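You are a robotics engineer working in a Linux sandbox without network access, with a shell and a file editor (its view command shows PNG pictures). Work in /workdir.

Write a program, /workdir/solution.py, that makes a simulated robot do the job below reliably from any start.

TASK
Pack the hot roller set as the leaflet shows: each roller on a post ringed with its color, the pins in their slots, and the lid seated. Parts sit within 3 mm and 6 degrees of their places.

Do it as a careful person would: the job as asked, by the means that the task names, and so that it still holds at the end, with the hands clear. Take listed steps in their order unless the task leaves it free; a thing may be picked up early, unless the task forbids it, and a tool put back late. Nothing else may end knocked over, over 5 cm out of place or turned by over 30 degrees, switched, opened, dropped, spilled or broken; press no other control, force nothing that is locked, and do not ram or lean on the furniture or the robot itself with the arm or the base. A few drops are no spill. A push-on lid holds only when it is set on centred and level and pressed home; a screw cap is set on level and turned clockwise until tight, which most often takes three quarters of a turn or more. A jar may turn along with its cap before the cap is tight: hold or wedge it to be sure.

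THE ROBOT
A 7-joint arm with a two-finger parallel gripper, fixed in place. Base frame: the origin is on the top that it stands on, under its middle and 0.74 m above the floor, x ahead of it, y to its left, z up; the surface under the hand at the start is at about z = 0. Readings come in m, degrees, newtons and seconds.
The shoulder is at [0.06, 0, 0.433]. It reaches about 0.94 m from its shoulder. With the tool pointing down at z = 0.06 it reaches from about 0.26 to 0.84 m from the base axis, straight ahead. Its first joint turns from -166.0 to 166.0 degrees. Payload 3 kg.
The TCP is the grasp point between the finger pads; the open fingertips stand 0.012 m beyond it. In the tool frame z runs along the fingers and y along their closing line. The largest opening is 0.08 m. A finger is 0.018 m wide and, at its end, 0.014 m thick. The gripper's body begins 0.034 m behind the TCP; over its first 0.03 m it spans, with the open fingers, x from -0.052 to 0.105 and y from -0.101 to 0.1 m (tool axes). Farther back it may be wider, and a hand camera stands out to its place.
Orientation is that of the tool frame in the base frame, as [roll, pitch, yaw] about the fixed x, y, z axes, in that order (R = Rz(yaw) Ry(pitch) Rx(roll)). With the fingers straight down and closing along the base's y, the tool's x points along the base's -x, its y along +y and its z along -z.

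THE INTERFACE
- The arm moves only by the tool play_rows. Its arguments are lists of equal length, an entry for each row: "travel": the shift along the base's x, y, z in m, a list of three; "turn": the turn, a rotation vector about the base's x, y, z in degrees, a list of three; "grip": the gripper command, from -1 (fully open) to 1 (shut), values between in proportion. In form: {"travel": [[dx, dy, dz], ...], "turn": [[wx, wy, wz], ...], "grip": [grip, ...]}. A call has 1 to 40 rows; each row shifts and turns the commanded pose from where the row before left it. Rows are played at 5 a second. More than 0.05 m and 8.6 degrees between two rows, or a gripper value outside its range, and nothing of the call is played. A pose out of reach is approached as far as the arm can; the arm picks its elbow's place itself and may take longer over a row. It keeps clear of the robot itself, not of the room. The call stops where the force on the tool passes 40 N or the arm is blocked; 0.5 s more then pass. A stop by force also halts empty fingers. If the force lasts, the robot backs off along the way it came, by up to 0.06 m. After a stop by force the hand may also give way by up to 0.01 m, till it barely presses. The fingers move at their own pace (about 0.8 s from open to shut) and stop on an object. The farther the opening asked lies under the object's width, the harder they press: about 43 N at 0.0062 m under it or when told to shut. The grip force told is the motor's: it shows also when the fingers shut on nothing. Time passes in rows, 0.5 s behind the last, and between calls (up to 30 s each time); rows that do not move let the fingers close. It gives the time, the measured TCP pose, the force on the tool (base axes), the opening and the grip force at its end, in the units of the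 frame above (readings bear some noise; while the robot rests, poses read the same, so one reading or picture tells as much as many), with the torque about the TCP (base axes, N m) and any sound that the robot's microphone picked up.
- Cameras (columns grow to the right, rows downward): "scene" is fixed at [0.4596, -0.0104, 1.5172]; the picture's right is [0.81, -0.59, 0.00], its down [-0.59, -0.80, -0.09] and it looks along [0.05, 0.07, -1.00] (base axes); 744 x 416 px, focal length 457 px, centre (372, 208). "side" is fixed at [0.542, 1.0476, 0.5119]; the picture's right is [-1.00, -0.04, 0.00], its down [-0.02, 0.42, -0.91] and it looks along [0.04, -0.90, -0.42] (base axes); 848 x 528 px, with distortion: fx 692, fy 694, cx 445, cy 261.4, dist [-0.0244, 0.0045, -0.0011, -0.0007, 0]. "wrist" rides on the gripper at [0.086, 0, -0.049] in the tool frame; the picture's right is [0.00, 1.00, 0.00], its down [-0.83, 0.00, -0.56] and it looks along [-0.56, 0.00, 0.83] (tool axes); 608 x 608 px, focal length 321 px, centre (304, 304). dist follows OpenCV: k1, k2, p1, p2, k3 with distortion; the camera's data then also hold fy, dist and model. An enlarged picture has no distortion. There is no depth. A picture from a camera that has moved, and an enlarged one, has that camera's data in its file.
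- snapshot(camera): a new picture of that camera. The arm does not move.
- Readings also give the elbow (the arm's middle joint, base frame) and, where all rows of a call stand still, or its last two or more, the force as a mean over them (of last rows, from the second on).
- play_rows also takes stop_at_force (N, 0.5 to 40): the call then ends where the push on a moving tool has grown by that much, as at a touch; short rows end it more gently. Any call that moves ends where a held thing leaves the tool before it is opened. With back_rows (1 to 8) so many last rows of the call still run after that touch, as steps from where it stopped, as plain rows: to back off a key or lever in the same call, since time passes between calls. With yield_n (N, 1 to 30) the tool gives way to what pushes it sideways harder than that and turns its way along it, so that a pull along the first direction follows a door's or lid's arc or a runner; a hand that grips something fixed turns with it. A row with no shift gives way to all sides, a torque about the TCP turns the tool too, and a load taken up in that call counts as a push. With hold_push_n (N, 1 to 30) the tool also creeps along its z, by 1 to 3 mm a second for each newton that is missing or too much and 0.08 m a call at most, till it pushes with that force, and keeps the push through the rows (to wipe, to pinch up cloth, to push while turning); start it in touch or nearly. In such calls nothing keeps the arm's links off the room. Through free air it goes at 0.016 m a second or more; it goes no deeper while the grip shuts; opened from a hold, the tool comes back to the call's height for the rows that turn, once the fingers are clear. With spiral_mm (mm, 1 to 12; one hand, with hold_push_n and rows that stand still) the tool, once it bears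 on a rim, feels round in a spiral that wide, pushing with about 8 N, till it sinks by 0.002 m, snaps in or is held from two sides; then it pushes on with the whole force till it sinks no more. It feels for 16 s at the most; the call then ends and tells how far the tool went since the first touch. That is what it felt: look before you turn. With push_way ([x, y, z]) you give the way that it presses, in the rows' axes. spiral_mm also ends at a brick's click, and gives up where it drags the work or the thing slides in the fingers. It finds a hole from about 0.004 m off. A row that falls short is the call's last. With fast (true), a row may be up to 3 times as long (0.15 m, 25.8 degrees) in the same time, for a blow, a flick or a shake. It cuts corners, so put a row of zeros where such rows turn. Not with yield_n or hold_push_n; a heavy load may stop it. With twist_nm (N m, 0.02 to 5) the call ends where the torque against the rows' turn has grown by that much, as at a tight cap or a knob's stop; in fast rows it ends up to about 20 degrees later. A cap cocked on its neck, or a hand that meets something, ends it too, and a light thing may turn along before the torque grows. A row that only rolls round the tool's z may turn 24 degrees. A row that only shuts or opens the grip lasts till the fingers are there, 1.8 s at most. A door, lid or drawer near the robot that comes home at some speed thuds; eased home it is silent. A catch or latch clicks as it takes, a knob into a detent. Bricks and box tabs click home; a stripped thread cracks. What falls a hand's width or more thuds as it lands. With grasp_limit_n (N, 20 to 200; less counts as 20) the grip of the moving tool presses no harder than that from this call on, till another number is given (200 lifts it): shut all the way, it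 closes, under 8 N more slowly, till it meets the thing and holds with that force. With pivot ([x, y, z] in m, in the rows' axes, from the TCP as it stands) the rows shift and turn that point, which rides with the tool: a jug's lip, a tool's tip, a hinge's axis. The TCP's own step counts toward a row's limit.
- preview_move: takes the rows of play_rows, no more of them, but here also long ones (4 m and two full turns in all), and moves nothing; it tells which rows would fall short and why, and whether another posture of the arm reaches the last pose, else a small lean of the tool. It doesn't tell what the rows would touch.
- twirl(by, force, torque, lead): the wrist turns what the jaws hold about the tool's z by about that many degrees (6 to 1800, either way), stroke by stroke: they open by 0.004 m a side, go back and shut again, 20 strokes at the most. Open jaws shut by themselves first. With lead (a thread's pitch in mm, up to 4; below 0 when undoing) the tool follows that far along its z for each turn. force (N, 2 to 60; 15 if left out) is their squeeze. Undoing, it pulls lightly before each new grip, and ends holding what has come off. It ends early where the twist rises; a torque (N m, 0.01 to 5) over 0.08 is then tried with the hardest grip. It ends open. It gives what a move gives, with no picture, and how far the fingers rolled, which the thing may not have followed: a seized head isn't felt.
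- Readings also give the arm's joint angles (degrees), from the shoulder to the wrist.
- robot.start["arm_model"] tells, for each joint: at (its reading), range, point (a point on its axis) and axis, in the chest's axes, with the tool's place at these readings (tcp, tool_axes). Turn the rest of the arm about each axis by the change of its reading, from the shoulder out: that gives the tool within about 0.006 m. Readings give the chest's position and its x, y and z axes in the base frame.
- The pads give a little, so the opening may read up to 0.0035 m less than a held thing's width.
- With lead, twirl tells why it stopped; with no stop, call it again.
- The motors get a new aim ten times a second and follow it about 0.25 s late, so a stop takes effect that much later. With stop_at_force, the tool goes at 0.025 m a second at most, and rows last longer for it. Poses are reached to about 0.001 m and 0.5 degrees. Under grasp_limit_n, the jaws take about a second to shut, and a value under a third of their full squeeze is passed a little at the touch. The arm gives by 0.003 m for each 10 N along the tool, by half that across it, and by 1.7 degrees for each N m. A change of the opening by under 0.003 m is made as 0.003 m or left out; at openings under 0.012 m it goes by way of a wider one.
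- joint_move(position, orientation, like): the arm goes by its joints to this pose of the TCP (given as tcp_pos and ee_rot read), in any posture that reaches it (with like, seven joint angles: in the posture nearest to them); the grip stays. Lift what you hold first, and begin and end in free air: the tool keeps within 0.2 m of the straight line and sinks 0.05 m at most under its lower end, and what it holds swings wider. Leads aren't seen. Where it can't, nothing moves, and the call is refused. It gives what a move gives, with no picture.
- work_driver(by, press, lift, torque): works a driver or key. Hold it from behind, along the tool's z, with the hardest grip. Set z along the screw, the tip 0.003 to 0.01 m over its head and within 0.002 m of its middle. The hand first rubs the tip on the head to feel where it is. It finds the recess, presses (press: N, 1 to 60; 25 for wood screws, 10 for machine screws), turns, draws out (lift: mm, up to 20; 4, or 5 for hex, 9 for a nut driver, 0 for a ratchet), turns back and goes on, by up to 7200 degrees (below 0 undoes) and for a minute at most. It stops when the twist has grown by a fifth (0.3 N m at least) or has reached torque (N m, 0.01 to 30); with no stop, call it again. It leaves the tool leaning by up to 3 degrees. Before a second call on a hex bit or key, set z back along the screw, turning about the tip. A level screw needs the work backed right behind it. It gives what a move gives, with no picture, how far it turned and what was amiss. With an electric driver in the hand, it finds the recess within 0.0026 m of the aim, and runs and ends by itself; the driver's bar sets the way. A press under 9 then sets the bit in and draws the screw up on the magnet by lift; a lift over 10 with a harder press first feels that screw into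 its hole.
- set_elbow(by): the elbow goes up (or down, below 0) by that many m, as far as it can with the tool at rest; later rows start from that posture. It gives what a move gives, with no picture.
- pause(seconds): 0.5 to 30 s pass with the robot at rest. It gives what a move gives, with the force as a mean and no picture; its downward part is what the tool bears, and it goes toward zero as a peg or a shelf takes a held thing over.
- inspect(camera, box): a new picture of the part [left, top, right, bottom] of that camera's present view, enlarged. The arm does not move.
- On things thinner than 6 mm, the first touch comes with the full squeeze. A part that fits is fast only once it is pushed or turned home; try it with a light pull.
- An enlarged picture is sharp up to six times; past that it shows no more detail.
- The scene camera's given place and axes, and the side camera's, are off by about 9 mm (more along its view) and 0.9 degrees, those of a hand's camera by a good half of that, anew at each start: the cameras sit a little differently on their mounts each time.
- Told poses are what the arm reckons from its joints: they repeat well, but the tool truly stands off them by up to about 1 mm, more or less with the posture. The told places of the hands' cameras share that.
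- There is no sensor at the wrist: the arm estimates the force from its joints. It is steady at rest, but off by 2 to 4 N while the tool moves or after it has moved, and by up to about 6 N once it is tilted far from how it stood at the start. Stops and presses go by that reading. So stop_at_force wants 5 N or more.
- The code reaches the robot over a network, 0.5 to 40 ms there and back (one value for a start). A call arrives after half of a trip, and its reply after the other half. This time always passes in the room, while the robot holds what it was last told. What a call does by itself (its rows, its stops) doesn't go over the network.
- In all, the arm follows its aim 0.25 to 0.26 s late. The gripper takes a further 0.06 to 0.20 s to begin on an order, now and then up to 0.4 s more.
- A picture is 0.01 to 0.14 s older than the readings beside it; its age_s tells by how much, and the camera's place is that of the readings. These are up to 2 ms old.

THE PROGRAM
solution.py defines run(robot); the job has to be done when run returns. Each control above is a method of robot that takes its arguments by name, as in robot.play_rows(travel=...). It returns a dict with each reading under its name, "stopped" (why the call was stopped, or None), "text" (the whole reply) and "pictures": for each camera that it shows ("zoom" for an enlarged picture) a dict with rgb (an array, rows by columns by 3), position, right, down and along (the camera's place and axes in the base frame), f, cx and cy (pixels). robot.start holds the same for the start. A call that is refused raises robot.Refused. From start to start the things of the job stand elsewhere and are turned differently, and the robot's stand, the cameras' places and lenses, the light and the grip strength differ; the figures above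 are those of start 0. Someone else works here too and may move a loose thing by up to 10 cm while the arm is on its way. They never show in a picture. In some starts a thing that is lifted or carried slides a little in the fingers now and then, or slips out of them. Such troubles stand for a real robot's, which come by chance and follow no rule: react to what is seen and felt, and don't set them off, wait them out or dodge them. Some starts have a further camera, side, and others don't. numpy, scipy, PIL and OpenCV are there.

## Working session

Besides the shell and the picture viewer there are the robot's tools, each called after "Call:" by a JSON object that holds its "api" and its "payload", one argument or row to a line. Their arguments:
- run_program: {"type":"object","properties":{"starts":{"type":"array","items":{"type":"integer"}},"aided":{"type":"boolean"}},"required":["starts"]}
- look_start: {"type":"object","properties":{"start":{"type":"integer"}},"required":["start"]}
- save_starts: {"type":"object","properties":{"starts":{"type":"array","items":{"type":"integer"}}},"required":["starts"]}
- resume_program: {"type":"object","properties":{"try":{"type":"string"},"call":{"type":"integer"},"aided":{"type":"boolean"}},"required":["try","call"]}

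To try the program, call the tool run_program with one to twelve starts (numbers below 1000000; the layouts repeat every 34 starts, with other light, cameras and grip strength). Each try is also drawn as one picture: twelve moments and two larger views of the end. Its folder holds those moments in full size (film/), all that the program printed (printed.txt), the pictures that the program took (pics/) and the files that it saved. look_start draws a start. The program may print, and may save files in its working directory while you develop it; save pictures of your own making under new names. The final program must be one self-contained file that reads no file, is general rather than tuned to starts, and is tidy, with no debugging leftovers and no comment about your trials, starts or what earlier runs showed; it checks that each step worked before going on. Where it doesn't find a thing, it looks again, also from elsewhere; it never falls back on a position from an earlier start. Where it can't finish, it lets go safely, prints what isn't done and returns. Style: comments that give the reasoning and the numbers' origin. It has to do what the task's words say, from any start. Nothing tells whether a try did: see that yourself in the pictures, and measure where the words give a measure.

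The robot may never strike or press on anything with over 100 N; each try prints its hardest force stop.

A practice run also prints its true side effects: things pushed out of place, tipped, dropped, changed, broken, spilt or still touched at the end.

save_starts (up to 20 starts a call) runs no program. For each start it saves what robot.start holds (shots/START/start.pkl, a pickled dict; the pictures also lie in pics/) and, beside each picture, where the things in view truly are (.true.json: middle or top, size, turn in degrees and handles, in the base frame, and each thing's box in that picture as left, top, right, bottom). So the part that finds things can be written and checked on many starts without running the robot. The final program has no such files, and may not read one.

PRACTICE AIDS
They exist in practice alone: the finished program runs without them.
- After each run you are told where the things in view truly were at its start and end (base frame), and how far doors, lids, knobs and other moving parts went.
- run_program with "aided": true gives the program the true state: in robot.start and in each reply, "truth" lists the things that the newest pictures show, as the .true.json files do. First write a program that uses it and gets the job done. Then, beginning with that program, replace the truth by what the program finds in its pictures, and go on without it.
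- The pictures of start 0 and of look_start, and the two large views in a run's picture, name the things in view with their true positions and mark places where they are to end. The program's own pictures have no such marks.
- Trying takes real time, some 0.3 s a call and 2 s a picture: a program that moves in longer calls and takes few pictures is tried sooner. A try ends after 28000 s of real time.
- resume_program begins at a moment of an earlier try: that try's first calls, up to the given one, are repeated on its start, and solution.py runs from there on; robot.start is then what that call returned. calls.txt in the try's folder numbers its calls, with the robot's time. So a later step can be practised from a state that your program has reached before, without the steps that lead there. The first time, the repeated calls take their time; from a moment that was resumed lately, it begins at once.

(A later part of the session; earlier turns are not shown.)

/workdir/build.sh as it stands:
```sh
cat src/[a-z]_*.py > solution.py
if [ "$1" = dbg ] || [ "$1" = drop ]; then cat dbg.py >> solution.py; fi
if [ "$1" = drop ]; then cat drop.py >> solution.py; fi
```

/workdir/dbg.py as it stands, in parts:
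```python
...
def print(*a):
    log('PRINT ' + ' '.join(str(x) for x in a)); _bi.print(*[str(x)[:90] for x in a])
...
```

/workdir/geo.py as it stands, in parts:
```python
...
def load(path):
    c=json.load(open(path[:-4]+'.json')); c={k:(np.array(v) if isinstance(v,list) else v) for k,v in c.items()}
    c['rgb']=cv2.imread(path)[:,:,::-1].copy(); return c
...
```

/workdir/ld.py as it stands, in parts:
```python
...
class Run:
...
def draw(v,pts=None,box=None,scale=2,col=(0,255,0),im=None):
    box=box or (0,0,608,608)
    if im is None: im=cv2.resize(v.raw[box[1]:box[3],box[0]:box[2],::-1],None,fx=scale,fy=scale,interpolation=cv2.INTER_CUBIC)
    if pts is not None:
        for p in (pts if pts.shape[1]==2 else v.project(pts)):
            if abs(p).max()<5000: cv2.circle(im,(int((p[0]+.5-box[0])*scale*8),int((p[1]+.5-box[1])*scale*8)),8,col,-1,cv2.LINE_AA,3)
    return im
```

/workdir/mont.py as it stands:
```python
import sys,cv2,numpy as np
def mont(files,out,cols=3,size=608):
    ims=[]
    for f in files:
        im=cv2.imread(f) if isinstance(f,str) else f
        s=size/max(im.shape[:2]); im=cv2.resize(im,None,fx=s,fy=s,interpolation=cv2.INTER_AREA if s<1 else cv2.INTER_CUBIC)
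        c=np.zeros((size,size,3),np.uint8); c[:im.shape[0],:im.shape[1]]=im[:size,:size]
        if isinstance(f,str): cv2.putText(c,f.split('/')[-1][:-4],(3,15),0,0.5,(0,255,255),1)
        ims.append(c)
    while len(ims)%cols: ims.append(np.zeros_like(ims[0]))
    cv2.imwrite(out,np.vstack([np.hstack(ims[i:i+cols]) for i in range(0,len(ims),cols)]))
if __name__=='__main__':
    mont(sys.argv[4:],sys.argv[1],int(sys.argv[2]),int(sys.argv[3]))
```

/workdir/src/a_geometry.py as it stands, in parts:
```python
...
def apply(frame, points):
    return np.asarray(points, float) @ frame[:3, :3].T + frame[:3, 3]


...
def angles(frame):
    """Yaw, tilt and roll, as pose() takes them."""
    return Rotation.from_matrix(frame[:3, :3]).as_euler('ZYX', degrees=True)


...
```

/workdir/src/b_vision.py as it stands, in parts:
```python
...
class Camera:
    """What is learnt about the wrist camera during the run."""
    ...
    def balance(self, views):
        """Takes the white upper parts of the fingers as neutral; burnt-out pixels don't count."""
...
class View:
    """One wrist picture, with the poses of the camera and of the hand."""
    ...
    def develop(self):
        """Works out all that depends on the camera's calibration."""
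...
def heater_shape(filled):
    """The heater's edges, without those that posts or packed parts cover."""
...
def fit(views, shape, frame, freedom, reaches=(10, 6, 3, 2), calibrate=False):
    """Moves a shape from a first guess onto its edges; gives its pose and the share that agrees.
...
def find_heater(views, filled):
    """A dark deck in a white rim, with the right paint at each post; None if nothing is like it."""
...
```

```bash
cd /workdir && cat src/b_vision.py
```

```text
# ---------------------------------------------------------------------------------------------
# Pictures

class Camera:
    """What is learnt about the wrist camera during the run."""

    def __init__(self):
        self.white = np.ones(3, np.float32)
        self.mount = np.zeros(6)             # how it sits off its told pose, as nudge() takes it

    def balance(self, views):
        """Takes the white upper parts of the fingers as neutral; burnt-out pixels don't count."""
        samples = []
        for view in views:
            spots = lattice([-0.005], np.array([-1, 1]) * (view.gap / 2 + 0.018),
                            np.linspace(0.012, 0.022, 20))
            samples.append(view.sample(view.raw, apply(view.hand, spots)))
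        samples = np.vstack(samples)
        white = np.median(samples[samples.max(1) <= max(250, samples.max(1).min())], axis=0)
        self.white = (white / white.mean()).astype(np.float32)


class View:
    """One wrist picture, with the poses of the camera and of the hand."""

    def __init__(self, camera, picture, hand, gap, load=None):
        self.camera, self.hand, self.gap, self.load = camera, hand, gap, load
        self.raw = np.ascontiguousarray(np.asarray(picture['rgb'])[..., :3])
        self.focal = picture['f']
        self.centre = np.array([picture['cx'], picture['cy']]) - 0.5   # counted from pixel middles
        left, _, right = np.linalg.svd(np.array([picture[k] for k in ('right', 'down', 'along')]).T)
        self.told = pose(picture['position'])
        self.told[:3, :3] = left @ right
        self.develop()

    def develop(self):
        """Works out all that depends on the camera's calibration."""
        # The hand, and what it holds (load: points in the hand's frame), hide part of the picture.
        solids = [corners(box) for box in finger_boxes(self.gap) + [HAND_BODY[0]]]
        solids += [] if self.load is None else [self.load]
        hidden = sum(self.hull_mask(apply(self.hand, solid)) for solid in solids)
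        self.clear = np.float32(cv2.dilate(hidden, np.ones((13, 13), np.uint8)) == 0)
        self.rgb = self.raw.astype(np.float32) / self.camera.white
        # Ratios of the channels don't change with the light's strength; the 4 calms dark pixels.
        red, green, blue = np.log(cv2.GaussianBlur(self.rgb, (0, 0), 0.8) + 4).transpose(2, 0, 1)
        self.chroma = np.dstack([red - (green + blue) / 2, (green - blue) * 0.866])
        self.hue = np.degrees(np.arctan2(self.chroma[..., 1], self.chroma[..., 0])) % 360
        self.saturation = np.linalg.norm(self.chroma, axis=2)
        self.grey = self.rgb.mean(2)

    def paint(self, kind):
        low, high, least = PAINT[kind]
        return np.float32((self.hue >= low) & (self.hue < high) & (self.saturation > least))

    def frame(self, mount=None):
        return self.told @ nudge(self.camera.mount if mount is None else mount)

    def project(self, points, mount=None):
        seen = local(self.frame(mount), points)
        return seen[..., :2] / np.maximum(seen[..., 2:], 0.005) * self.focal + self.centre

    def on_plane(self, pixels, z):
        """Where the rays of these pixels meet the height z (far off if they don't)."""
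        frame = self.frame()
        flat = (np.asarray(pixels, float) - self.centre) / self.focal
        rays = flat @ frame[:3, :2].T + frame[:3, 2]
        return frame[:3, 3] + rays * (z - frame[2, 3]) / np.minimum(rays[..., 2:], -0.01)

    @staticmethod
    def read(image, pixels):
        """The image between its pixels; zero outside it."""
        pixels = np.clip(pixels, -9, 9999).astype(np.float32)
        if pixels.ndim == 2:
            return cv2.remap(image, pixels[None], None, cv2.INTER_LINEAR)[0]
        return cv2.remap(image, pixels, None, cv2.INTER_LINEAR)

    def sample(self, image, points):
        return self.read(image, self.project(points))

    def shows(self, points):
        return self.sample(self.clear, points) > 0.99

    def slant(self, point):
        """How far off the vertical the camera sees a point."""
        sight = self.frame()[:3, 3] - point
        return np.degrees(np.arctan2(np.hypot(*sight[:2]), sight[2]))

    def hull_mask(self, points):
        mask = np.zeros(self.raw.shape[:2], np.uint8)
        pixels = np.clip(self.project(points), -9999, 9999).round().astype(np.int32)
        return cv2.fillConvexPoly(mask, cv2.convexHull(pixels), 1)


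class Grid:
    """A raster on a horizontal rectangle, to lay pictures flat at a chosen height."""

    def __init__(self, low, high, step):
        self.low, self.step = np.array(low[:2], float), step
        self.x, self.y = np.meshgrid(np.arange(low[0], high[0], step),
                                     np.arange(low[1], high[1], step), indexing='ij')

    def points(self, z):
        return np.dstack([self.x, self.y, np.full_like(self.x, z)])

    def mosaic(self, views, images, z):
        """The mean of the images over the views that show each cell; zero where none does."""
        total = weight = 0
        for view, image in zip(views, images):
            pixels = view.project(self.points(z))
            total = total + view.read(image * view.clear, pixels)
            weight = weight + view.read(view.clear, pixels)
        return total / np.maximum(weight, 0.5)


TABLE_AREA = ((-0.35, -1.0), (1.05, 1.0))    # all that the arm can reach, and a little more


def best_match(views, grid, template, allowed=lambda yaw: True):
    """Tries a template at every cell and yaw; gives the best pose and its score.

    The template is a list of (images, points, weight): the images, one for each view, should be
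    high at the points, which share one height.
    """
    margin = int(max(np.hypot(p[:, 0], p[:, 1]).max() for _, p, _ in template) / grid.step) + 2
    layers = [np.pad(grid.mosaic(views, images, points[0, 2]) * weight / len(points), margin)
              for images, points, weight in template]
    rows, columns = grid.x.shape
    best = (None, -np.inf)
    for yaw in range(0, 360, 3):
        score = np.zeros((rows, columns), np.float32)
        for layer, (_, points, _) in zip(layers, template):
            offsets = np.round(apply(pose(yaw=yaw), points)[:, :2] / grid.step).astype(int)
            for i, j in offsets + margin:
                score += layer[i:i + rows, j:j + columns]
        score = np.where(allowed(yaw), score, -np.inf)
        cell = np.unravel_index(score.argmax(), score.shape)
        if score[cell] > best[1]:
            best = (pose((grid.x[cell], grid.y[cell], 0), yaw), score[cell])
    return best


# ---------------------------------------------------------------------------------------------
# Fitting a shape to its edges. An edge is (points, outward directions, directions along it, name
# in CONTRAST), in the thing's own frame.

def rectangle_edges(centre, half, contrast, step):
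    edges = []
    for axis, side in itertools.product((0, 1), (-1, 1)):
        count = int(2 * half[1 - axis] / step) + 1
        outward, along = side * np.eye(3)[axis], np.eye(3)[1 - axis]
        shares = (np.arange(count) + 0.5) / count * 1.7 - 0.85        # corners are rounded
        points = centre + outward * half[axis] + np.outer(shares * half[1 - axis], along)
        edges.append((points, np.tile(outward, (count, 1)), along, contrast))
    return edges


def circle_edge(centre, radius, contrast, count):
    outward = circle(1, 0, count)
    return centre + radius * outward, outward, np.cross((0, 0, 1), outward), contrast


def outline_edge(view, frame, kind):
    """The outline of a part's painted body, as this view has it."""
    points = body(kind)
    pixels = view.project(apply(frame, points))
    order = cv2.convexHull(pixels.astype(np.float32), returnPoints=False)[:, 0]
    order = np.append(order, order[0])
    run = np.append(0, np.cumsum(np.linalg.norm(np.diff(pixels[order], axis=0), axis=1) + 1e-9))
    stations = np.linspace(0, run[-1], 48, endpoint=False)
    outline = np.stack([np.interp(stations, run, points[order, k]) for k in range(3)], 1)
    along = np.diff(points[order], axis=0)[np.searchsorted(run, stations, 'right') - 1]
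    return outline, outline - points.mean(0), along, kind


def part_shape(kind):
    def shape(view, frame):
        edges = [outline_edge(view, frame, kind)]
        if kind == 'lid':                    # the clear lid shows a tinted line round its top
            edges += rectangle_edges((0, 0, LID[2][1]), (LID[0][1], LID[1][1]), 'lid', 0.008)
        return edges
    return shape


def heater_shape(filled):
    """The heater's edges, without those that posts or packed parts cover."""
    def shape(view, frame):
        eye = local(frame, view.frame()[:3, 3])
        block = np.array(PIN_BLOCK)
        edges = rectangle_edges(np.append(block[:2].mean(1), block[2, 1]),
                                np.ptp(block[:2], axis=1) / 2, 'bright', 0.008)
        for points, outward, along, contrast in rectangle_edges(
                (0, 0, DECK[2][1]), (DECK[0][1], DECK[1][1]), 'dark', 0.006):
            # A side that faces us is dark down to its foot; the top is rounded by 2 mm.
            facing = (eye - points[0]) @ outward[0] > 0
            points[:, 2] = (DECK[2][0] if facing else DECK[2][1]) - 0.002
            edges.append((points, outward, along, contrast))
        columns = [(0.1135, y, 0.024, PIN_BLOCK[2][1]) for y in np.linspace(-0.045, 0.045, 5)]
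        for seat, (kind, (x, y, z)) in enumerate(SEATS[:-1]):
            if seat in filled:
                columns.append((x, y, ROLLER_RADIUS.get(kind, 0.012) + 0.002, z + ROLLER_HEIGHT))
                if kind in ROLLER_RADIUS:
                    edges.append(circle_edge((x, y, z + ROLLER_HEIGHT), DOT_RADIUS, 'bright', 10))
            elif kind in ROLLER_RADIUS:
                columns.append((x, y, POST_TIP_RADIUS[kind] + 0.005, POST_TOP))
                edges.append(circle_edge((x, y, z), ROLLER_RADIUS[kind], kind, 24))
                edges.append(circle_edge((x, y, POST_TOP), POST_TIP_RADIUS[kind], 'bright', 8))
        shown = []
        for points, outward, along, contrast in edges:
            keep = ~behind_columns(points, eye, np.array(columns))
            along = np.broadcast_to(along, points.shape)
            shown.append((points[keep], outward[keep], along[keep], contrast))
        return shown
    return shape


def behind_columns(points, eye, columns):
    """Which points an upright cylinder (x, y, radius, top) hides from the eye."""
    sight = (eye - points)[:, None]
    offset = columns[:, :2] - points[:, None, :2]
    rise = columns[:, 3] - points[:, 2:]
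    share = (sight[..., :2] * offset).sum(2) / ((sight[..., :2] ** 2).sum(2) + 1e-9)
    share = np.clip(share, 0, np.maximum(rise / sight[..., 2], 0))
    miss = np.linalg.norm(sight[..., :2] * share[..., None] - offset, axis=2)
    return ((miss < columns[:, 2]) & (rise > 0.002)).any(1)


def find_edges(view, frame, edges, reach):
    """Looks across each edge point, up to reach pixels, for the steepest fall of its contrast.

    Gives the points that were found, their pixels and normals, and how many were in view.
    """
    points, outward, along = (np.vstack([np.broadcast_to(e[k], e[0].shape) for e in edges])
                              for k in range(3))
    weights = np.vstack([np.tile(CONTRAST[e[3]], (len(e[0]), 1)) for e in edges])
    pixels = view.project(apply(frame, points))
    tangent = view.project(apply(frame, points + 1e-3 * along)) - pixels
    tangent /= np.linalg.norm(tangent, axis=1, keepdims=True) + 1e-12
    normal = tangent[:, ::-1] * (1, -1)
    away = view.project(apply(frame, points + 1e-3 * outward)) - pixels
    normal *= np.sign((away * normal).sum(1, keepdims=True))
    steps = np.arange(-reach - 1, reach + 1.1, 0.5)
    lines = pixels[:, None] + steps[:, None] * normal[:, None]
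    colours = sum(view.read(view.rgb, lines + k * tangent[:, None]) for k in (-1, 0, 1)) / 3
    fall = -2 * gaussian_filter1d((colours * weights[:, None]).sum(2), 1.6, order=1, mode='nearest')
    peak = np.clip(fall.argmax(1), 1, len(steps) - 2)
    before, at, after = (fall[np.arange(len(peak)), peak + k] for k in (-1, 0, 1))
    offset = steps[peak] + 0.25 * (after - before) / np.maximum(2 * at - before - after, 1e-6)
    in_view = view.read(view.clear, lines).min(1) > 0.99
    # Grain makes slopes of up to about one grey level a pixel.
    found = in_view & (at > 1.2) & (fall.argmax(1) == peak)
    return points[found], (pixels + offset[:, None] * normal)[found], normal[found], in_view.sum()


def fit(views, shape, frame, freedom, reaches=(10, 6, 3, 2), calibrate=False):
    """Moves a shape from a first guess onto its edges; gives its pose and the share that agrees.

    freedom holds how far off the guess may be (m, degrees) along and about the base's axes. With
    calibrate, the camera's mount is fitted too; the data sheet has it off by 5 mm and 0.5 degrees.
    """
    camera = views[0].camera
    spread = np.array(list(freedom) + [0.005 * calibrate] * 3 + [0.5 * calibrate] * 3, float)
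    spread[[3, 4, 5, 9, 10, 11]] *= np.pi / 180
    free = np.flatnonzero(spread)
    first_mount = camera.mount
    pivot = pose(frame[:3, 3])
    carried = np.linalg.inv(pivot) @ frame

    def unpack(values):
        change = np.zeros(12)
        change[free] = values * spread[free]
        return pivot @ nudge(change[:6]) @ carried, first_mount + change[6:]

    def misses(values):
        moved, mount = unpack(values)
        return np.hstack([((view.project(apply(moved, points), mount) - pixels) * normal).sum(1)
                          for view, (points, pixels, normal, _) in zip(views, found)])

    values = np.zeros(len(free))
    for reach in reaches:
        moved, camera.mount = unpack(values)
        found = [find_edges(view, moved, shape(view, moved), reach) for view in views]
        # Cauchy's loss lets go of points that caught some other edge.
        values = least_squares(lambda v: np.append(misses(v), 0.3 * v), values, loss='cauchy',
                               f_scale=max(0.4, reach / 5), max_nfev=15).x
    moved, camera.mount = unpack(values)
    return moved, (np.abs(misses(values)) < 1.2).sum() / max(sum(f[3] for f in found), 20)


ON_TABLE = (0.01, 0.01, 0, 0, 0, 5)          # freedom of a thing that stands on the table
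ANYHOW = (0.005, 0.005, 0.005, 5, 5, 5)


# ---------------------------------------------------------------------------------------------
# Finding the things

def table_likeness(views, heater):
    """For each view, 1 where a pixel has the table's colour, which prevails round the heater."""
    round_about = apply(heater, np.vstack([circle(radius, 0, 60) for radius in (0.19, 0.22)]))
    round_about = np.vstack([round_about, apply(heater, lattice(np.linspace(-0.15, 0.15, 30),
                                                                [-0.11, 0.11], [0]))])
    colour = np.median(np.vstack([view.sample(view.chroma, round_about[view.shows(round_about)])
                                  for view in views if view.shows(round_about).any()]), axis=0)
    return [np.float32(np.linalg.norm(view.chroma - colour, axis=2) < 0.07) for view in views]


def find_heater(views, filled):
    """A dark deck in a white rim, with the right paint at each post; None if nothing is like it."""
    def paler(view):
        return np.clip(np.log((view.grey + 4) / (cv2.blur(view.grey, (61, 61)) + 4)), -0.5, 0.5)

    pale = [paler(view) for view in views]
    template = [(pale, lattice(np.linspace(-0.13, 0.08, 8), [-0.06, 0, 0.06], [DECK[2][1]]), -1),
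                (pale, lattice(np.linspace(-0.14, 0.14, 8), [-0.076, 0.076], [DECK[2][0]]), 1),
                (pale, lattice([0.1135], np.linspace(-0.036, 0.036, 4), [PIN_BLOCK[2][1]]), 0.5)]
    for kind, radius in ROLLER_RADIUS.items():
        paint = [view.paint(kind) for view in views]
        seats = [(index, at) for index, (k, at) in enumerate(SEATS) if k == kind]
        template += [(paint, circle(0.75 * radius, ROLLER_HEIGHT * (index in filled), 4) + at,
                      0.6 / len(seats)) for index, at in seats]
    guess, score = best_match(views, Grid(*TABLE_AREA, 0.006), template)
    if score < 1.0:                          # a full match scores about 2
        return None
    return fit(views, heater_shape(filled), guess, ON_TABLE)[0]


def find_leaflet(views, heater):
    """A sheet full of print that rises from the table and faces the robot."""
    table = table_likeness(views, heater)
    paper, ink = [], []
    for view, is_table in zip(views, table):
        paper.append((1 - is_table) * np.float32(view.saturation < 0.3))
        dent = np.log((cv2.medianBlur(view.grey.astype(np.uint8), 9) + 4.0)
                      / (cv2.GaussianBlur(view.grey, (0, 0), 0.7) + 4))
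        ink.append(np.minimum(4 * cv2.blur(np.float32(dent > 0.1), (15, 15)), 1) * paper[-1])
    half = LEAFLET_WIDTH / 2
    across = np.linspace(-half + 0.012, half - 0.012, 12)
    template = [(paper, leaflet_points(across, [0.01]), 1),
                (table, lattice([-0.012], across, [0]), 1)]
    for z in (0.02, 0.05):
        template += [(paper, leaflet_points(across[[0, -1]], [z]), 0.25),
                     (table, leaflet_points([-half - 0.012, half + 0.012], [z]), 0.25)]
    for z in (0.05, 0.12, 0.19):
        template.append((ink, leaflet_points(across, [z]), 0.7))
    grid = Grid(*TABLE_AREA, 0.008)
    radius, bearing = polar((grid.x, grid.y))
    in_range = (radius > INNER) & (radius < 1.0)
    guess, score = best_match(views, grid, template,
                              lambda yaw: in_range & (np.cos(np.radians(yaw - bearing)) > 0.3))
    edges = [(lattice([0], np.linspace(-0.2, 0.2, 30), [0]), (-1, 0, 0), (0, 1, 0), 'paper')]
    edges += [(leaflet_points([side * half], np.linspace(0.01, 0.12, 10)), (0, side, 0),
               (LEAFLET_LEAN, 0, 1), 'paper') for side in (-1, 1)]
    frame, _ = fit(views, lambda view, frame: edges, guess, ON_TABLE)
    return frame if score > 2.8 else None    # a full match scores about 4


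def find_dots(view, kind, z):
    """The middles of upright rollers' tops at the height z: a pale dot in a disc of their paint."""
    paint = view.paint(kind)
    spots = view.on_plane(np.argwhere(paint[::3, ::3])[:, ::-1] * 3, z)
    spots = spots[polar(spots.T)[0] < 1.0]
    if not len(spots):
        return []
    grid = Grid(spots.min(0) - 0.02, spots.max(0) + 0.02, 0.0012)
    pixels = view.project(grid.points(z))
    distance = np.hypot(*np.mgrid[-15:16, -15:16]) * grid.step

    def mean(image, inner, outer):
        kernel = np.float32((distance >= inner) & (distance < outer))
        return cv2.filter2D(view.read(image, pixels), -1, kernel / kernel.sum())

    rim = (DOT_RADIUS + 0.003, ROLLER_RADIUS[kind] - 0.003)
    # Light and shade leave the saturation alone; the dot takes it down, even when it is blurred.
    fade = 1 - mean(view.saturation, 0, DOT_RADIUS) / np.maximum(mean(view.saturation, *rim), 0.1)
    fade[(mean(paint, *rim) < 0.85) | (mean(view.grey, 0, DOT_RADIUS) < mean(view.grey, *rim))] = 0
    dots = []
    while fade.max() > 0.35:                 # a dot fades it by half or more, a rim by a seventh
        peak = np.unravel_index(fade.argmax(), fade.shape)
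        away = np.hypot(grid.x - grid.x[peak], grid.y - grid.y[peak])
        weight = np.maximum(fade - 0.5 * fade[peak], 0)[away < 0.007]
        dots.append(np.average(grid.points(z)[away < 0.007], axis=0, weights=weight))
        fade[away < 2 * ROLLER_RADIUS[kind] - 0.004] = 0
    return dots


def blobs(paint):
    """Patches of a paint, each as (mask, middle pixel); a glint doesn't break a patch."""
    paint = cv2.morphologyEx(np.uint8(paint), cv2.MORPH_CLOSE, np.ones((5, 5), np.uint8))
    patches = []
    for contour in cv2.findContours(paint, cv2.RETR_EXTERNAL, cv2.CHAIN_APPROX_SIMPLE)[0]:
        if cv2.contourArea(contour) >= 12:
            mask = cv2.fillConvexPoly(np.zeros_like(paint), cv2.convexHull(contour), 1) > 0
            patches.append((mask, np.argwhere(mask).mean(0)[::-1]))
    return patches


def match_blob(view, mask, point, kind):
    """The pose of a standing pin or lid whose painted body, round point, makes this patch."""
    def overlap(frame):
        hull = view.hull_mask(apply(frame, body(kind))) > 0
        return np.count_nonzero(hull & mask) / max(np.count_nonzero(hull | mask), 1)

    guess = max((pose((point[0], point[1], 0), yaw) @ standing(kind) for yaw in range(0, 180, 12)),
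                key=overlap)
    if overlap(guess) < 0.5:
        return None
    frame, share = fit([view], part_shape(kind), guess, ON_TABLE, reaches=(12, 8, 5, 3, 2)
                       if kind == 'lid' else (5, 3, 2))
    # A pin may lean, and a glint may take the colour out of one of its faces.
    least_overlap, least_share = (0.55, 0.35) if kind == 'pin' else (0.6, 0.5)
    return frame if overlap(frame) > least_overlap and share > least_share else None


def painted_share(view, kind, frame):
    """How much of a part's outline its paint fills, as far as the hand leaves it in view."""
    inside = view.hull_mask(apply(frame, body(kind))) * view.clear
    return (view.paint(kind) * inside).sum() / max(inside.sum(), 1)


def swarm(score, place, scatter, seed):
    """The best pose that a swarm of poses round a place closes in on, and its score.

    score takes the places and rotation matrices of all; scatter is how far they turn, in radians.
    """
    chance, count = np.random.default_rng(seed), 600
    places = np.tile(place, (count, 1))
    turns = Rotation.from_rotvec(chance.normal(0, scatter, (count, 3)))
    stride = np.maximum(np.divide(scatter, 8), 0.05)
    for spread in np.geomspace(1, 0.05, 16):
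        scores = score(places, turns.as_matrix())
        best = np.tile(np.argsort(-scores)[:count // 15], 15)
        step = chance.normal(0, spread, (count, 6)) * (np.arange(count) >= count // 15)[:, None]
        turns = turns[best] * Rotation.from_rotvec(stride * step[:, 3:])
        places = places[best] + 0.006 * step[:, :3]
    return nudge(np.append(places[0], turns[0].as_rotvec())), scores.max()


def locate(views, evidence, kind, near, heater):
    """The pose, in any attitude, at which a part fills its paint in all views; or None.

    evidence holds an image for each view: 1 on the paint, -1 off it, 0 where it may be hidden.
    """
    evidence = [cv2.GaussianBlur(image, (0, 0), 1.5) for image in evidence]
    centre = body(kind).mean(0)
    inside = np.vstack([(body(kind) - centre) * share for share in (0.9, 0.5)])

    def support(points):                     # whatever the paint says, nothing is inside the heater
        seen = sum(view.sample(image, points) for view, image in zip(views, evidence)) / len(views)
        depth = -box_distance(HEATER_BODY, local(heater, points).reshape(-1, 3))
        return np.where(depth.reshape(seen.shape) > 0.002, -1, seen)

    def score(places, turns):                # nor is a part's foot under the table
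        sunk = np.maximum(turns[:, 2] @ centre - places[:, 2] - 0.005, 0)
        return support(inside @ turns.transpose(0, 2, 1) + places[:, None]).mean(1) - 20 * sunk

    # The rays of the paint meet at the part's middle, which may lie on top of the packed rollers.
    around = np.arange(-0.08, 0.08, 0.004)
    cells = lattice(near[0] + around, near[1] + around, around + 0.082).reshape(-1, len(around), 3)
    solidity = gaussian_filter(support(cells).reshape([len(around)] * 3), 1 if kind == 'pin' else 2)
    place = cells.reshape(-1, 3)[solidity.argmax()]
    # A lid can only be tipped a little. The paint alone doesn't tell the other parts' ends apart,
    # and hardly the sides of a pin's head, so the edges have to decide.
    scatter, step = ((0.1, 0.2, 2), 360) if kind == 'lid' else (2, 90 if kind == 'pin' else 180)
    guesses = [swarm(score, place, scatter, seed) for seed in range(3)]
    fits = [fit(views, part_shape(kind), guess @ pose(tilt=tilt) @ pose(-centre), ANYHOW,
                reaches=(8, 5, 3, 2))
            for guess, worth in guesses if worth > 0.3 for tilt in range(0, 360, step)]
    least = max([0.35] + [share - 0.1 for _, share in fits])
    frames = [frame for frame, share in fits if share > least]
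    if kind == 'pin':                        # its long legs tell its attitude better than its head
        frames = [frame @ pose(centre, 0, tilt, roll) @ pose(-centre) for frame in frames
                  for tilt in range(-6, 7, 2) for roll in range(-24, 25, 3)]
    return max(frames, key=lambda frame: sum(right_way_up(view, kind, frame) for view in views),
               default=None)


def right_way_up(view, kind, frame):
    """Tells a part's ends apart: high if a roller's dot or a pin's legs show where they should."""
    if kind == 'pin':
        legs = lattice(PIN_LEGS, [0], np.linspace(0.012, 0.04, 8))
        on, left, right = (view.sample(view.grey, apply(frame, legs + (x, 0, 0)))
                           for x in (0, -0.004, 0.004))
        stripe = np.maximum(np.minimum(on - left, on - right), np.minimum(left - on, right - on))
        return (np.maximum(stripe, 0) * view.shows(apply(frame, legs))).mean()
    if kind == 'lid':
        return 0
    dot, rim = (apply(frame, circle(radius, ROLLER_HEIGHT, 12))
                for radius in (DOT_RADIUS / 2, ROLLER_RADIUS[kind] - 0.003))
    sight = view.frame()[:3, 3] - dot[0]
    facing = max(sight @ frame[:3, 2] / np.linalg.norm(sight) - 0.2, 0) * view.shows(dot).all()
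    pale, paint = (view.sample(view.grey, points).mean() + 4 for points in (dot, rim))
    return facing * np.log(pale / paint)     # the open end's bore is darker than the paint
```

```bash
cd /workdir && python3 -c "
from PIL import Image
import glob
fs=sorted(glob.glob('runs/030_start180/pics/*_wrist.png'))[1:13]
W=400
im=Image.new('RGB',(W*4,W*3))
for i,f in enumerate(fs): im.paste(Image.open(f).resize((W,W)),(W*(i%4),W*(i//4)))
im.save('m180.png'); print(fs)
"
```

```text
['runs/030_start180/pics/005_wrist.png', 'runs/030_start180/pics/008_wrist.png', 'runs/030_start180/pics/011_wrist.png', 'runs/030_start180/pics/015_wrist.png', 'runs/030_start180/pics/019_wrist.png', 'runs/030_start180/pics/024_wrist.png', 'runs/030_start180/pics/028_wrist.png', 'runs/030_start180/pics/034_wrist.png', 'runs/030_start180/pics/039_wrist.png', 'runs/030_start180/pics/043_wrist.png', 'runs/030_start180/pics/047_wrist.png', 'runs/030_start180/pics/053_wrist.png']
```

View /workdir/m180.png

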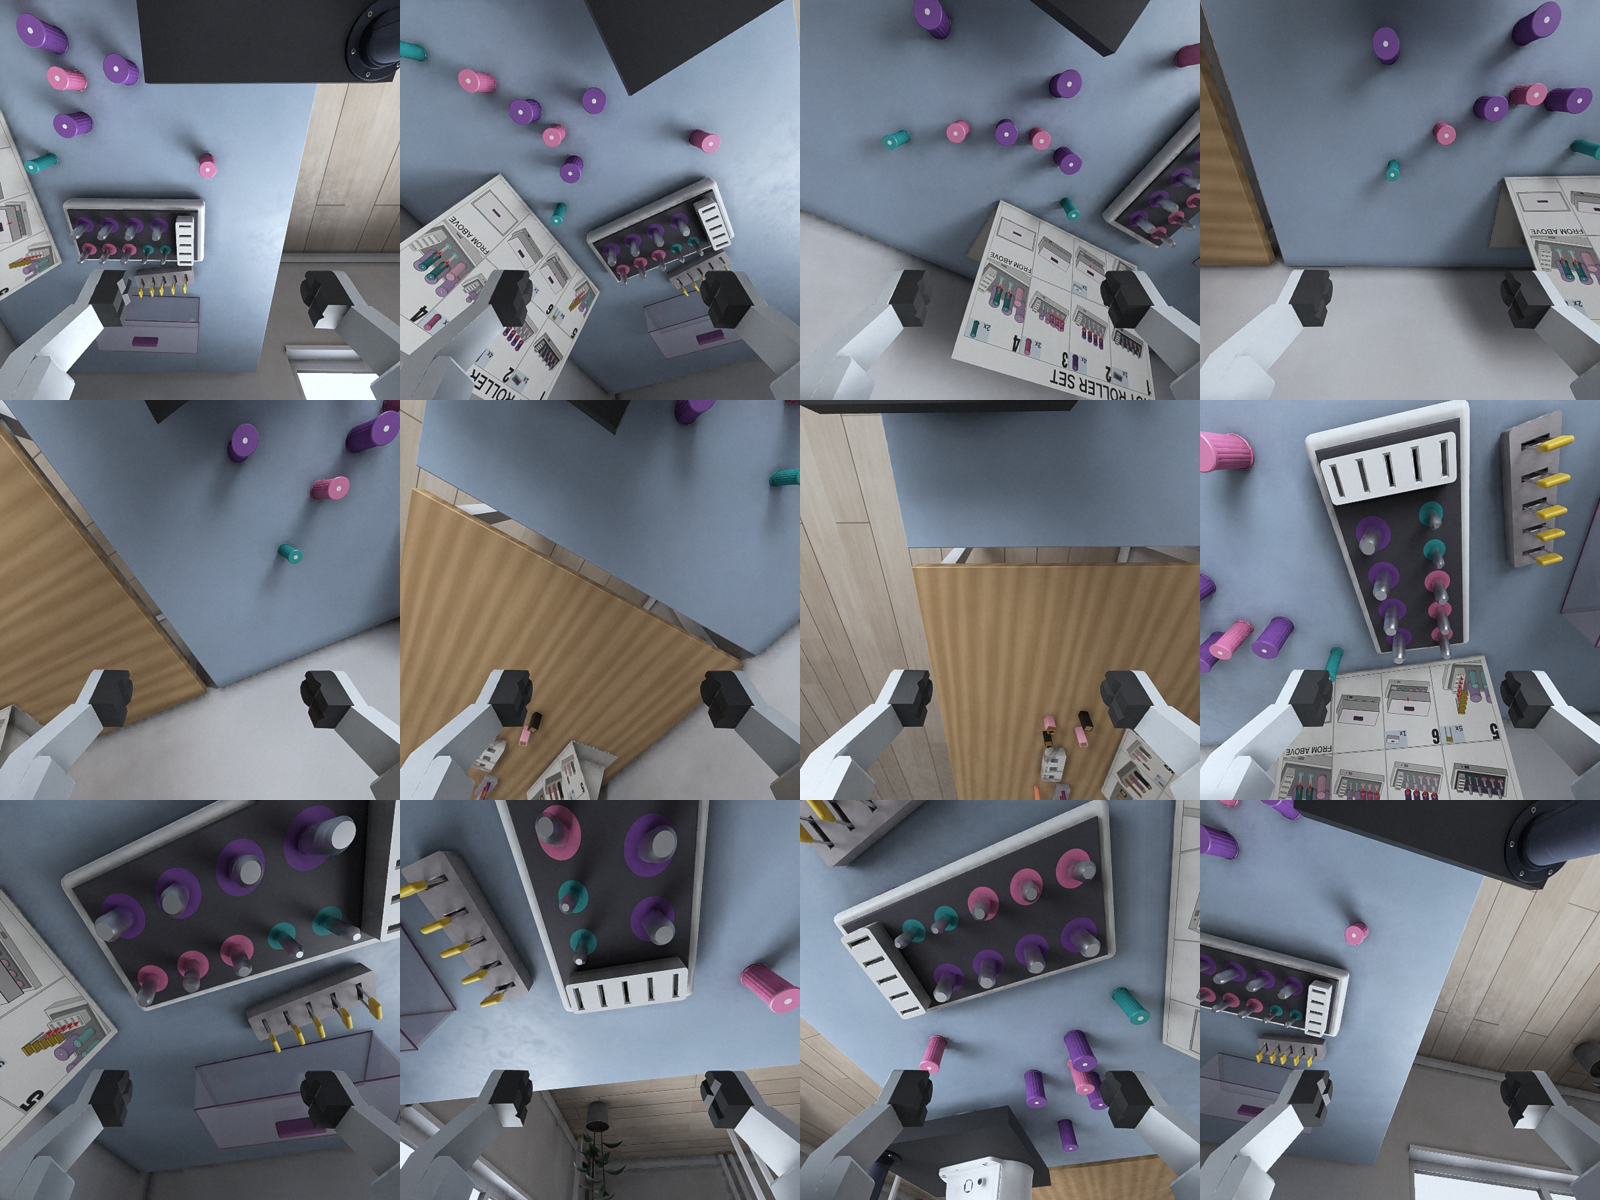

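```bash
cd /workdir && cat rep.py; cat ld.py | head -60; cat ed.py; cat summ.py
```

```text
import sys,glob,re,os
N=int(os.environ.get("N",14)); W=int(os.environ.get("W",135))
for d in sorted(glob.glob(f'runs/{sys.argv[1]}_start{sys.argv[2] if sys.argv[2:] else "*"}'),key=lambda d:int(d.split('start')[1])):
    L=open(d+'/log.txt').read().split('\n'); plan=''; npre=0; nshow=0; out=[]
    for l in L:
        show=False; num=lambda pat:[float(x) for x in re.search(pat,l).group(1).split()]
        if ' plan ' in l:
            plan=l
            if 'NONE' in l or '*' in l or 'seat None' in l: show=True; plan=''
        elif 'preview:' in l: npre+=1
        elif 'true in hand' in l:
            e=num(r'\[(.*?)\]'); show=max(abs(e[0]),abs(e[1]))>2.6 or abs(e[2])>6 or num(r'tilt (\S+)')[0]>9
        elif ' calibrate ' in l: show=num(r'share (\S+)')[0]<.85
        elif '] heater ' in l: show='False' in l or num(r'moved (\S+)')[0]>3
        elif ' approach ' in l: show=False
        elif '] grip ' in l: show=False
        elif '] move short' in l: show=num(r'short (\S+)')[0]>11
        elif '] seated ' in l: show=False
        elif '] seek' in l: show='missing 0' not in l and 'None' not in l
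        elif l.startswith('cpu') or 'PRINT Done' in l: pass
        else: show=bool(l.strip())
        if show:
            if plan and nshow<N: out.append('   '+re.sub(r'\[\d+ p\d+ t\d+\] plan ','',plan)[:W]); plan=''
            nshow+=1
            if nshow<=N or "Not done" in l or 'Error' in l: out.append(l[:W])
    print('==',d,'DONE' if any('PRINT Done' in l for l in L) else 'FAIL','previews failed',npre,L[-2]); print('\n'.join(out)) if out else None
import glob,pickle,numpy as np,cv2
from geo import load
import solution as S
from mont import mont
class Run:
    def __init__(s,d):
        s.d=d if d.startswith('runs') else 'runs/'+d; s.fs=sorted(glob.glob(s.d+'/pics/*_wrist.png'),key=lambda f:int(f.split('/')[-1].split('_')[0]))[1:]; s.ctx=pickle.load(open(s.d+'/ctx.pkl','rb'))
    def view(s,p,last=False):
        c=s.ctx[p-1]; cam=S.Camera(); k=s.ctx[-1] if last else c; cam.mount=k['mount']; cam.white=k['white']
        return S.View(cam,load(s.fs[p-1]),c['hand'],c['gap'],c['load']),c
    def world(s,p):
        c=s.ctx[p-1]; w=S.World(); w.heater=c['heater']; w.leaflet=c['leaflet']; w.rack=c['rack']; w.filled=set(c['filled']); w.loose=[S.Part(x[0],x[1],askew=len(x)>2 and x[2]) for x in c["loose"]]; return w
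def draw(v,pts=None,box=None,scale=2,col=(0,255,0),im=None):
    box=box or (0,0,608,608)
    if im is None: im=cv2.resize(v.raw[box[1]:box[3],box[0]:box[2],::-1],None,fx=scale,fy=scale,interpolation=cv2.INTER_CUBIC)
    if pts is not None:
        for p in (pts if pts.shape[1]==2 else v.project(pts)):
            if abs(p).max()<5000: cv2.circle(im,(int((p[0]+.5-box[0])*scale*8),int((p[1]+.5-box[1])*scale*8)),8,col,-1,cv2.LINE_AA,3)
    return im
def sub(f,a,b,n=1):
    f='src/'+{'a':'a_geometry','b':'b_vision','c':'c_world','d':'d_motion','e':'e_plan','f':'f_job'}[f]+'.py' if len(f)==1 else f
    s=open(f).read(); assert s.count(a)>=1,(f,a); open(f,'w').write(s.replace(a,b,n))
import json,glob,pickle,numpy as np
for s in range(34):
    d=pickle.load(open(f'shots/{s}/start.pkl','rb'))
    th={}
    for f in glob.glob(f'shots/{s}/pics/*.true.json'):
        for t in json.load(open(f))['things']:
            th[(t['name'],tuple(t['centre']))]=t
    print('==',s,d['tcp_pos'],d['ee_rot'],list(d['pictures']),[ (p['rgb'].shape[:2],p['f'],np.round(p['position'],2).tolist()) for p in d['pictures'].values()])
    from collections import Counter
    print('   ',dict(Counter(k[0] for k in th)))
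    for k,t in th.items():
        if 'heater' in k[0] or 'lid' in k[0] or not 'roller' in k[0]: print('   ',t['name'],t['centre'],t['size'],t['yaw'],t['tilt'])
    p=[t for k,t in th.items() if 'pin' in k[0]]
    if p: print('    pins',np.mean([t['centre'] for t in p],0).round(3),p[0]['size'],[t['yaw'] for t in p],[t['tilt'] for t in p])
    r=[t for k,t in th.items() if k[0].endswith(' roller')]
    print('    rollers r', sorted(round(float(np.hypot(*t['centre'][:2])),2) for t in r), set((t['name'],tuple(t['size']),t['tilt']) for t in r))
```

```bash
cd /workdir && grep -h "calibrate share" runs/0[12]*/log.txt runs/030*/log.txt | awk '{print $6}' | sort | uniq -c; grep -l "do not agree" runs/*/printed.txt; grep -c straighten runs/02*/log.txt | grep -v ":0" | head -40
```

```text
      2 0.94
      8 0.95
     18 0.96
     28 0.97
     11 0.98
      2 0.99
runs/030_start180/printed.txt
runs/023_start103/log.txt:1
runs/023_start108/log.txt:1
runs/023_start113/log.txt:1
runs/023_start115/log.txt:1
runs/023_start128/log.txt:1
runs/025_start130/log.txt:1
runs/026_start141/log.txt:1
runs/026_start144/log.txt:1
runs/026_start145/log.txt:1
runs/026_start146/log.txt:2
runs/026_start154/log.txt:2
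runs/026_start161/log.txt:1
runs/026_start163/log.txt:2
runs/027_start139/log.txt:1
runs/027_start165/log.txt:1
```

```bash
cd /workdir && sh build.sh && cat > t26.py <<'E'
from ld import *
import json
R=Run('030_start180')
cam=S.Camera()
def mk(p):
    c=R.ctx[p-1]; return S.View(cam,load(R.fs[p-1]),c['hand'],c['gap'],c['load'])
vs=[mk(p) for p in range(1,8)]
cam.balance(vs); [v.develop() for v in vs]
h=S.find_heater(vs,set()); print('heater',h[:3,3],S.angles(h), 'ctx',R.ctx[8]['heater'][:3,3],S.angles(R.ctx[8]['heater']))
print([ (t['centre'],t['yaw']) for t in R.ctx[8]['truth'] if 'heater' in t['name']])
cv=[mk(p) for p in range(8,12)]
h0=R.ctx[8]['heater']
f,sh=S.fit(cv,S.heater_shape(set()),h0,S.ON_TABLE,reaches=(14,10,7,5,3,2,2),calibrate=True)
print(sh,f[:3,3],S.angles(f),cam.mount[:3]*1000,np.degrees(cam.mount[3:]))
ims=[]
for v in cv:
    e=S.heater_shape(set())(v,f); pts=S.apply(f,np.vstack([x[0] for x in e])); ims.append(draw(v,pts,scale=1.3))
cv2.imwrite('pics/c180.png',np.vstack([np.hstack(ims[:2]),np.hstack(ims[2:])]))
print('ctx after',R.ctx[11]['mount'],R.ctx[11]['heater'])
for p in range(8,12):
    print(R.fs[p-1], json.load(open(R.fs[p-1][:-4]+'.json')))
E
python3 t26.py
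```

```text
heater [0.20614425 0.52930003 0.        ] [179.18163725   0.           0.        ] ctx [0.20614425 0.52930003 0.        ] [179.18163725   0.           0.        ]
[([0.217, 0.521, 0.046], 179.0)]
0.4530046224961479 [0.21123831 0.52358335 0.        ] [176.89392782   0.           0.        ] [ 0.31522206 -0.88205917 -0.04820345] [ 0.11724512 -2.01391222  1.84464159]
ctx after [ 3.15222062e-04 -8.82059174e-04 -4.82034498e-05  2.04631331e-03
 -3.51493990e-02  3.21950693e-02] [[-0.99853093 -0.05418464  0.          0.21123831]
 [ 0.05418464 -0.99853093  0.          0.52358335]
 [ 0.          0.          1.          0.        ]
 [ 0.          0.          0.          1.        ]]
runs/030_start180/pics/034_wrist.png {'position': [0.0956, 0.5421, 0.2896], 'right': [0.1844, 0.9828, 0.0037], 'down': [0.8135, -0.1547, 0.5605], 'along': [0.5515, -0.1004, -0.8281], 'f': 321.3, 'cx': 304.0, 'cy': 304.0, 'age_s': 0.083}
runs/030_start180/pics/039_wrist.png {'position': [0.2343, 0.4727, 0.25], 'right': [-0.9372, 0.3487, -0.0019], 'down': [0.2876, 0.776, 0.5613], 'along': [0.1972, 0.5255, -0.8276], 'f': 321.3, 'cx': 304.0, 'cy': 304.0, 'age_s': 0.082}
runs/030_start180/pics/043_wrist.png {'position': [0.2159, 0.5189, 0.2498], 'right': [-0.1805, -0.9836, -0.0054], 'down': [-0.815, 0.1465, 0.5605], 'along': [-0.5505, 0.1056, -0.8282], 'f': 321.3, 'cx': 304.0, 'cy': 304.0, 'age_s': 0.086}
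runs/030_start180/pics/047_wrist.png {'position': [0.2767, 0.587, 0.2887], 'right': [0.9396, -0.3425, -0.0002], 'down': [-0.283, -0.7769, 0.5625], 'along': [-0.1928, -0.5284, -0.8268], 'f': 321.3, 'cx': 304.0, 'cy': 304.0, 'age_s': 0.098}
```

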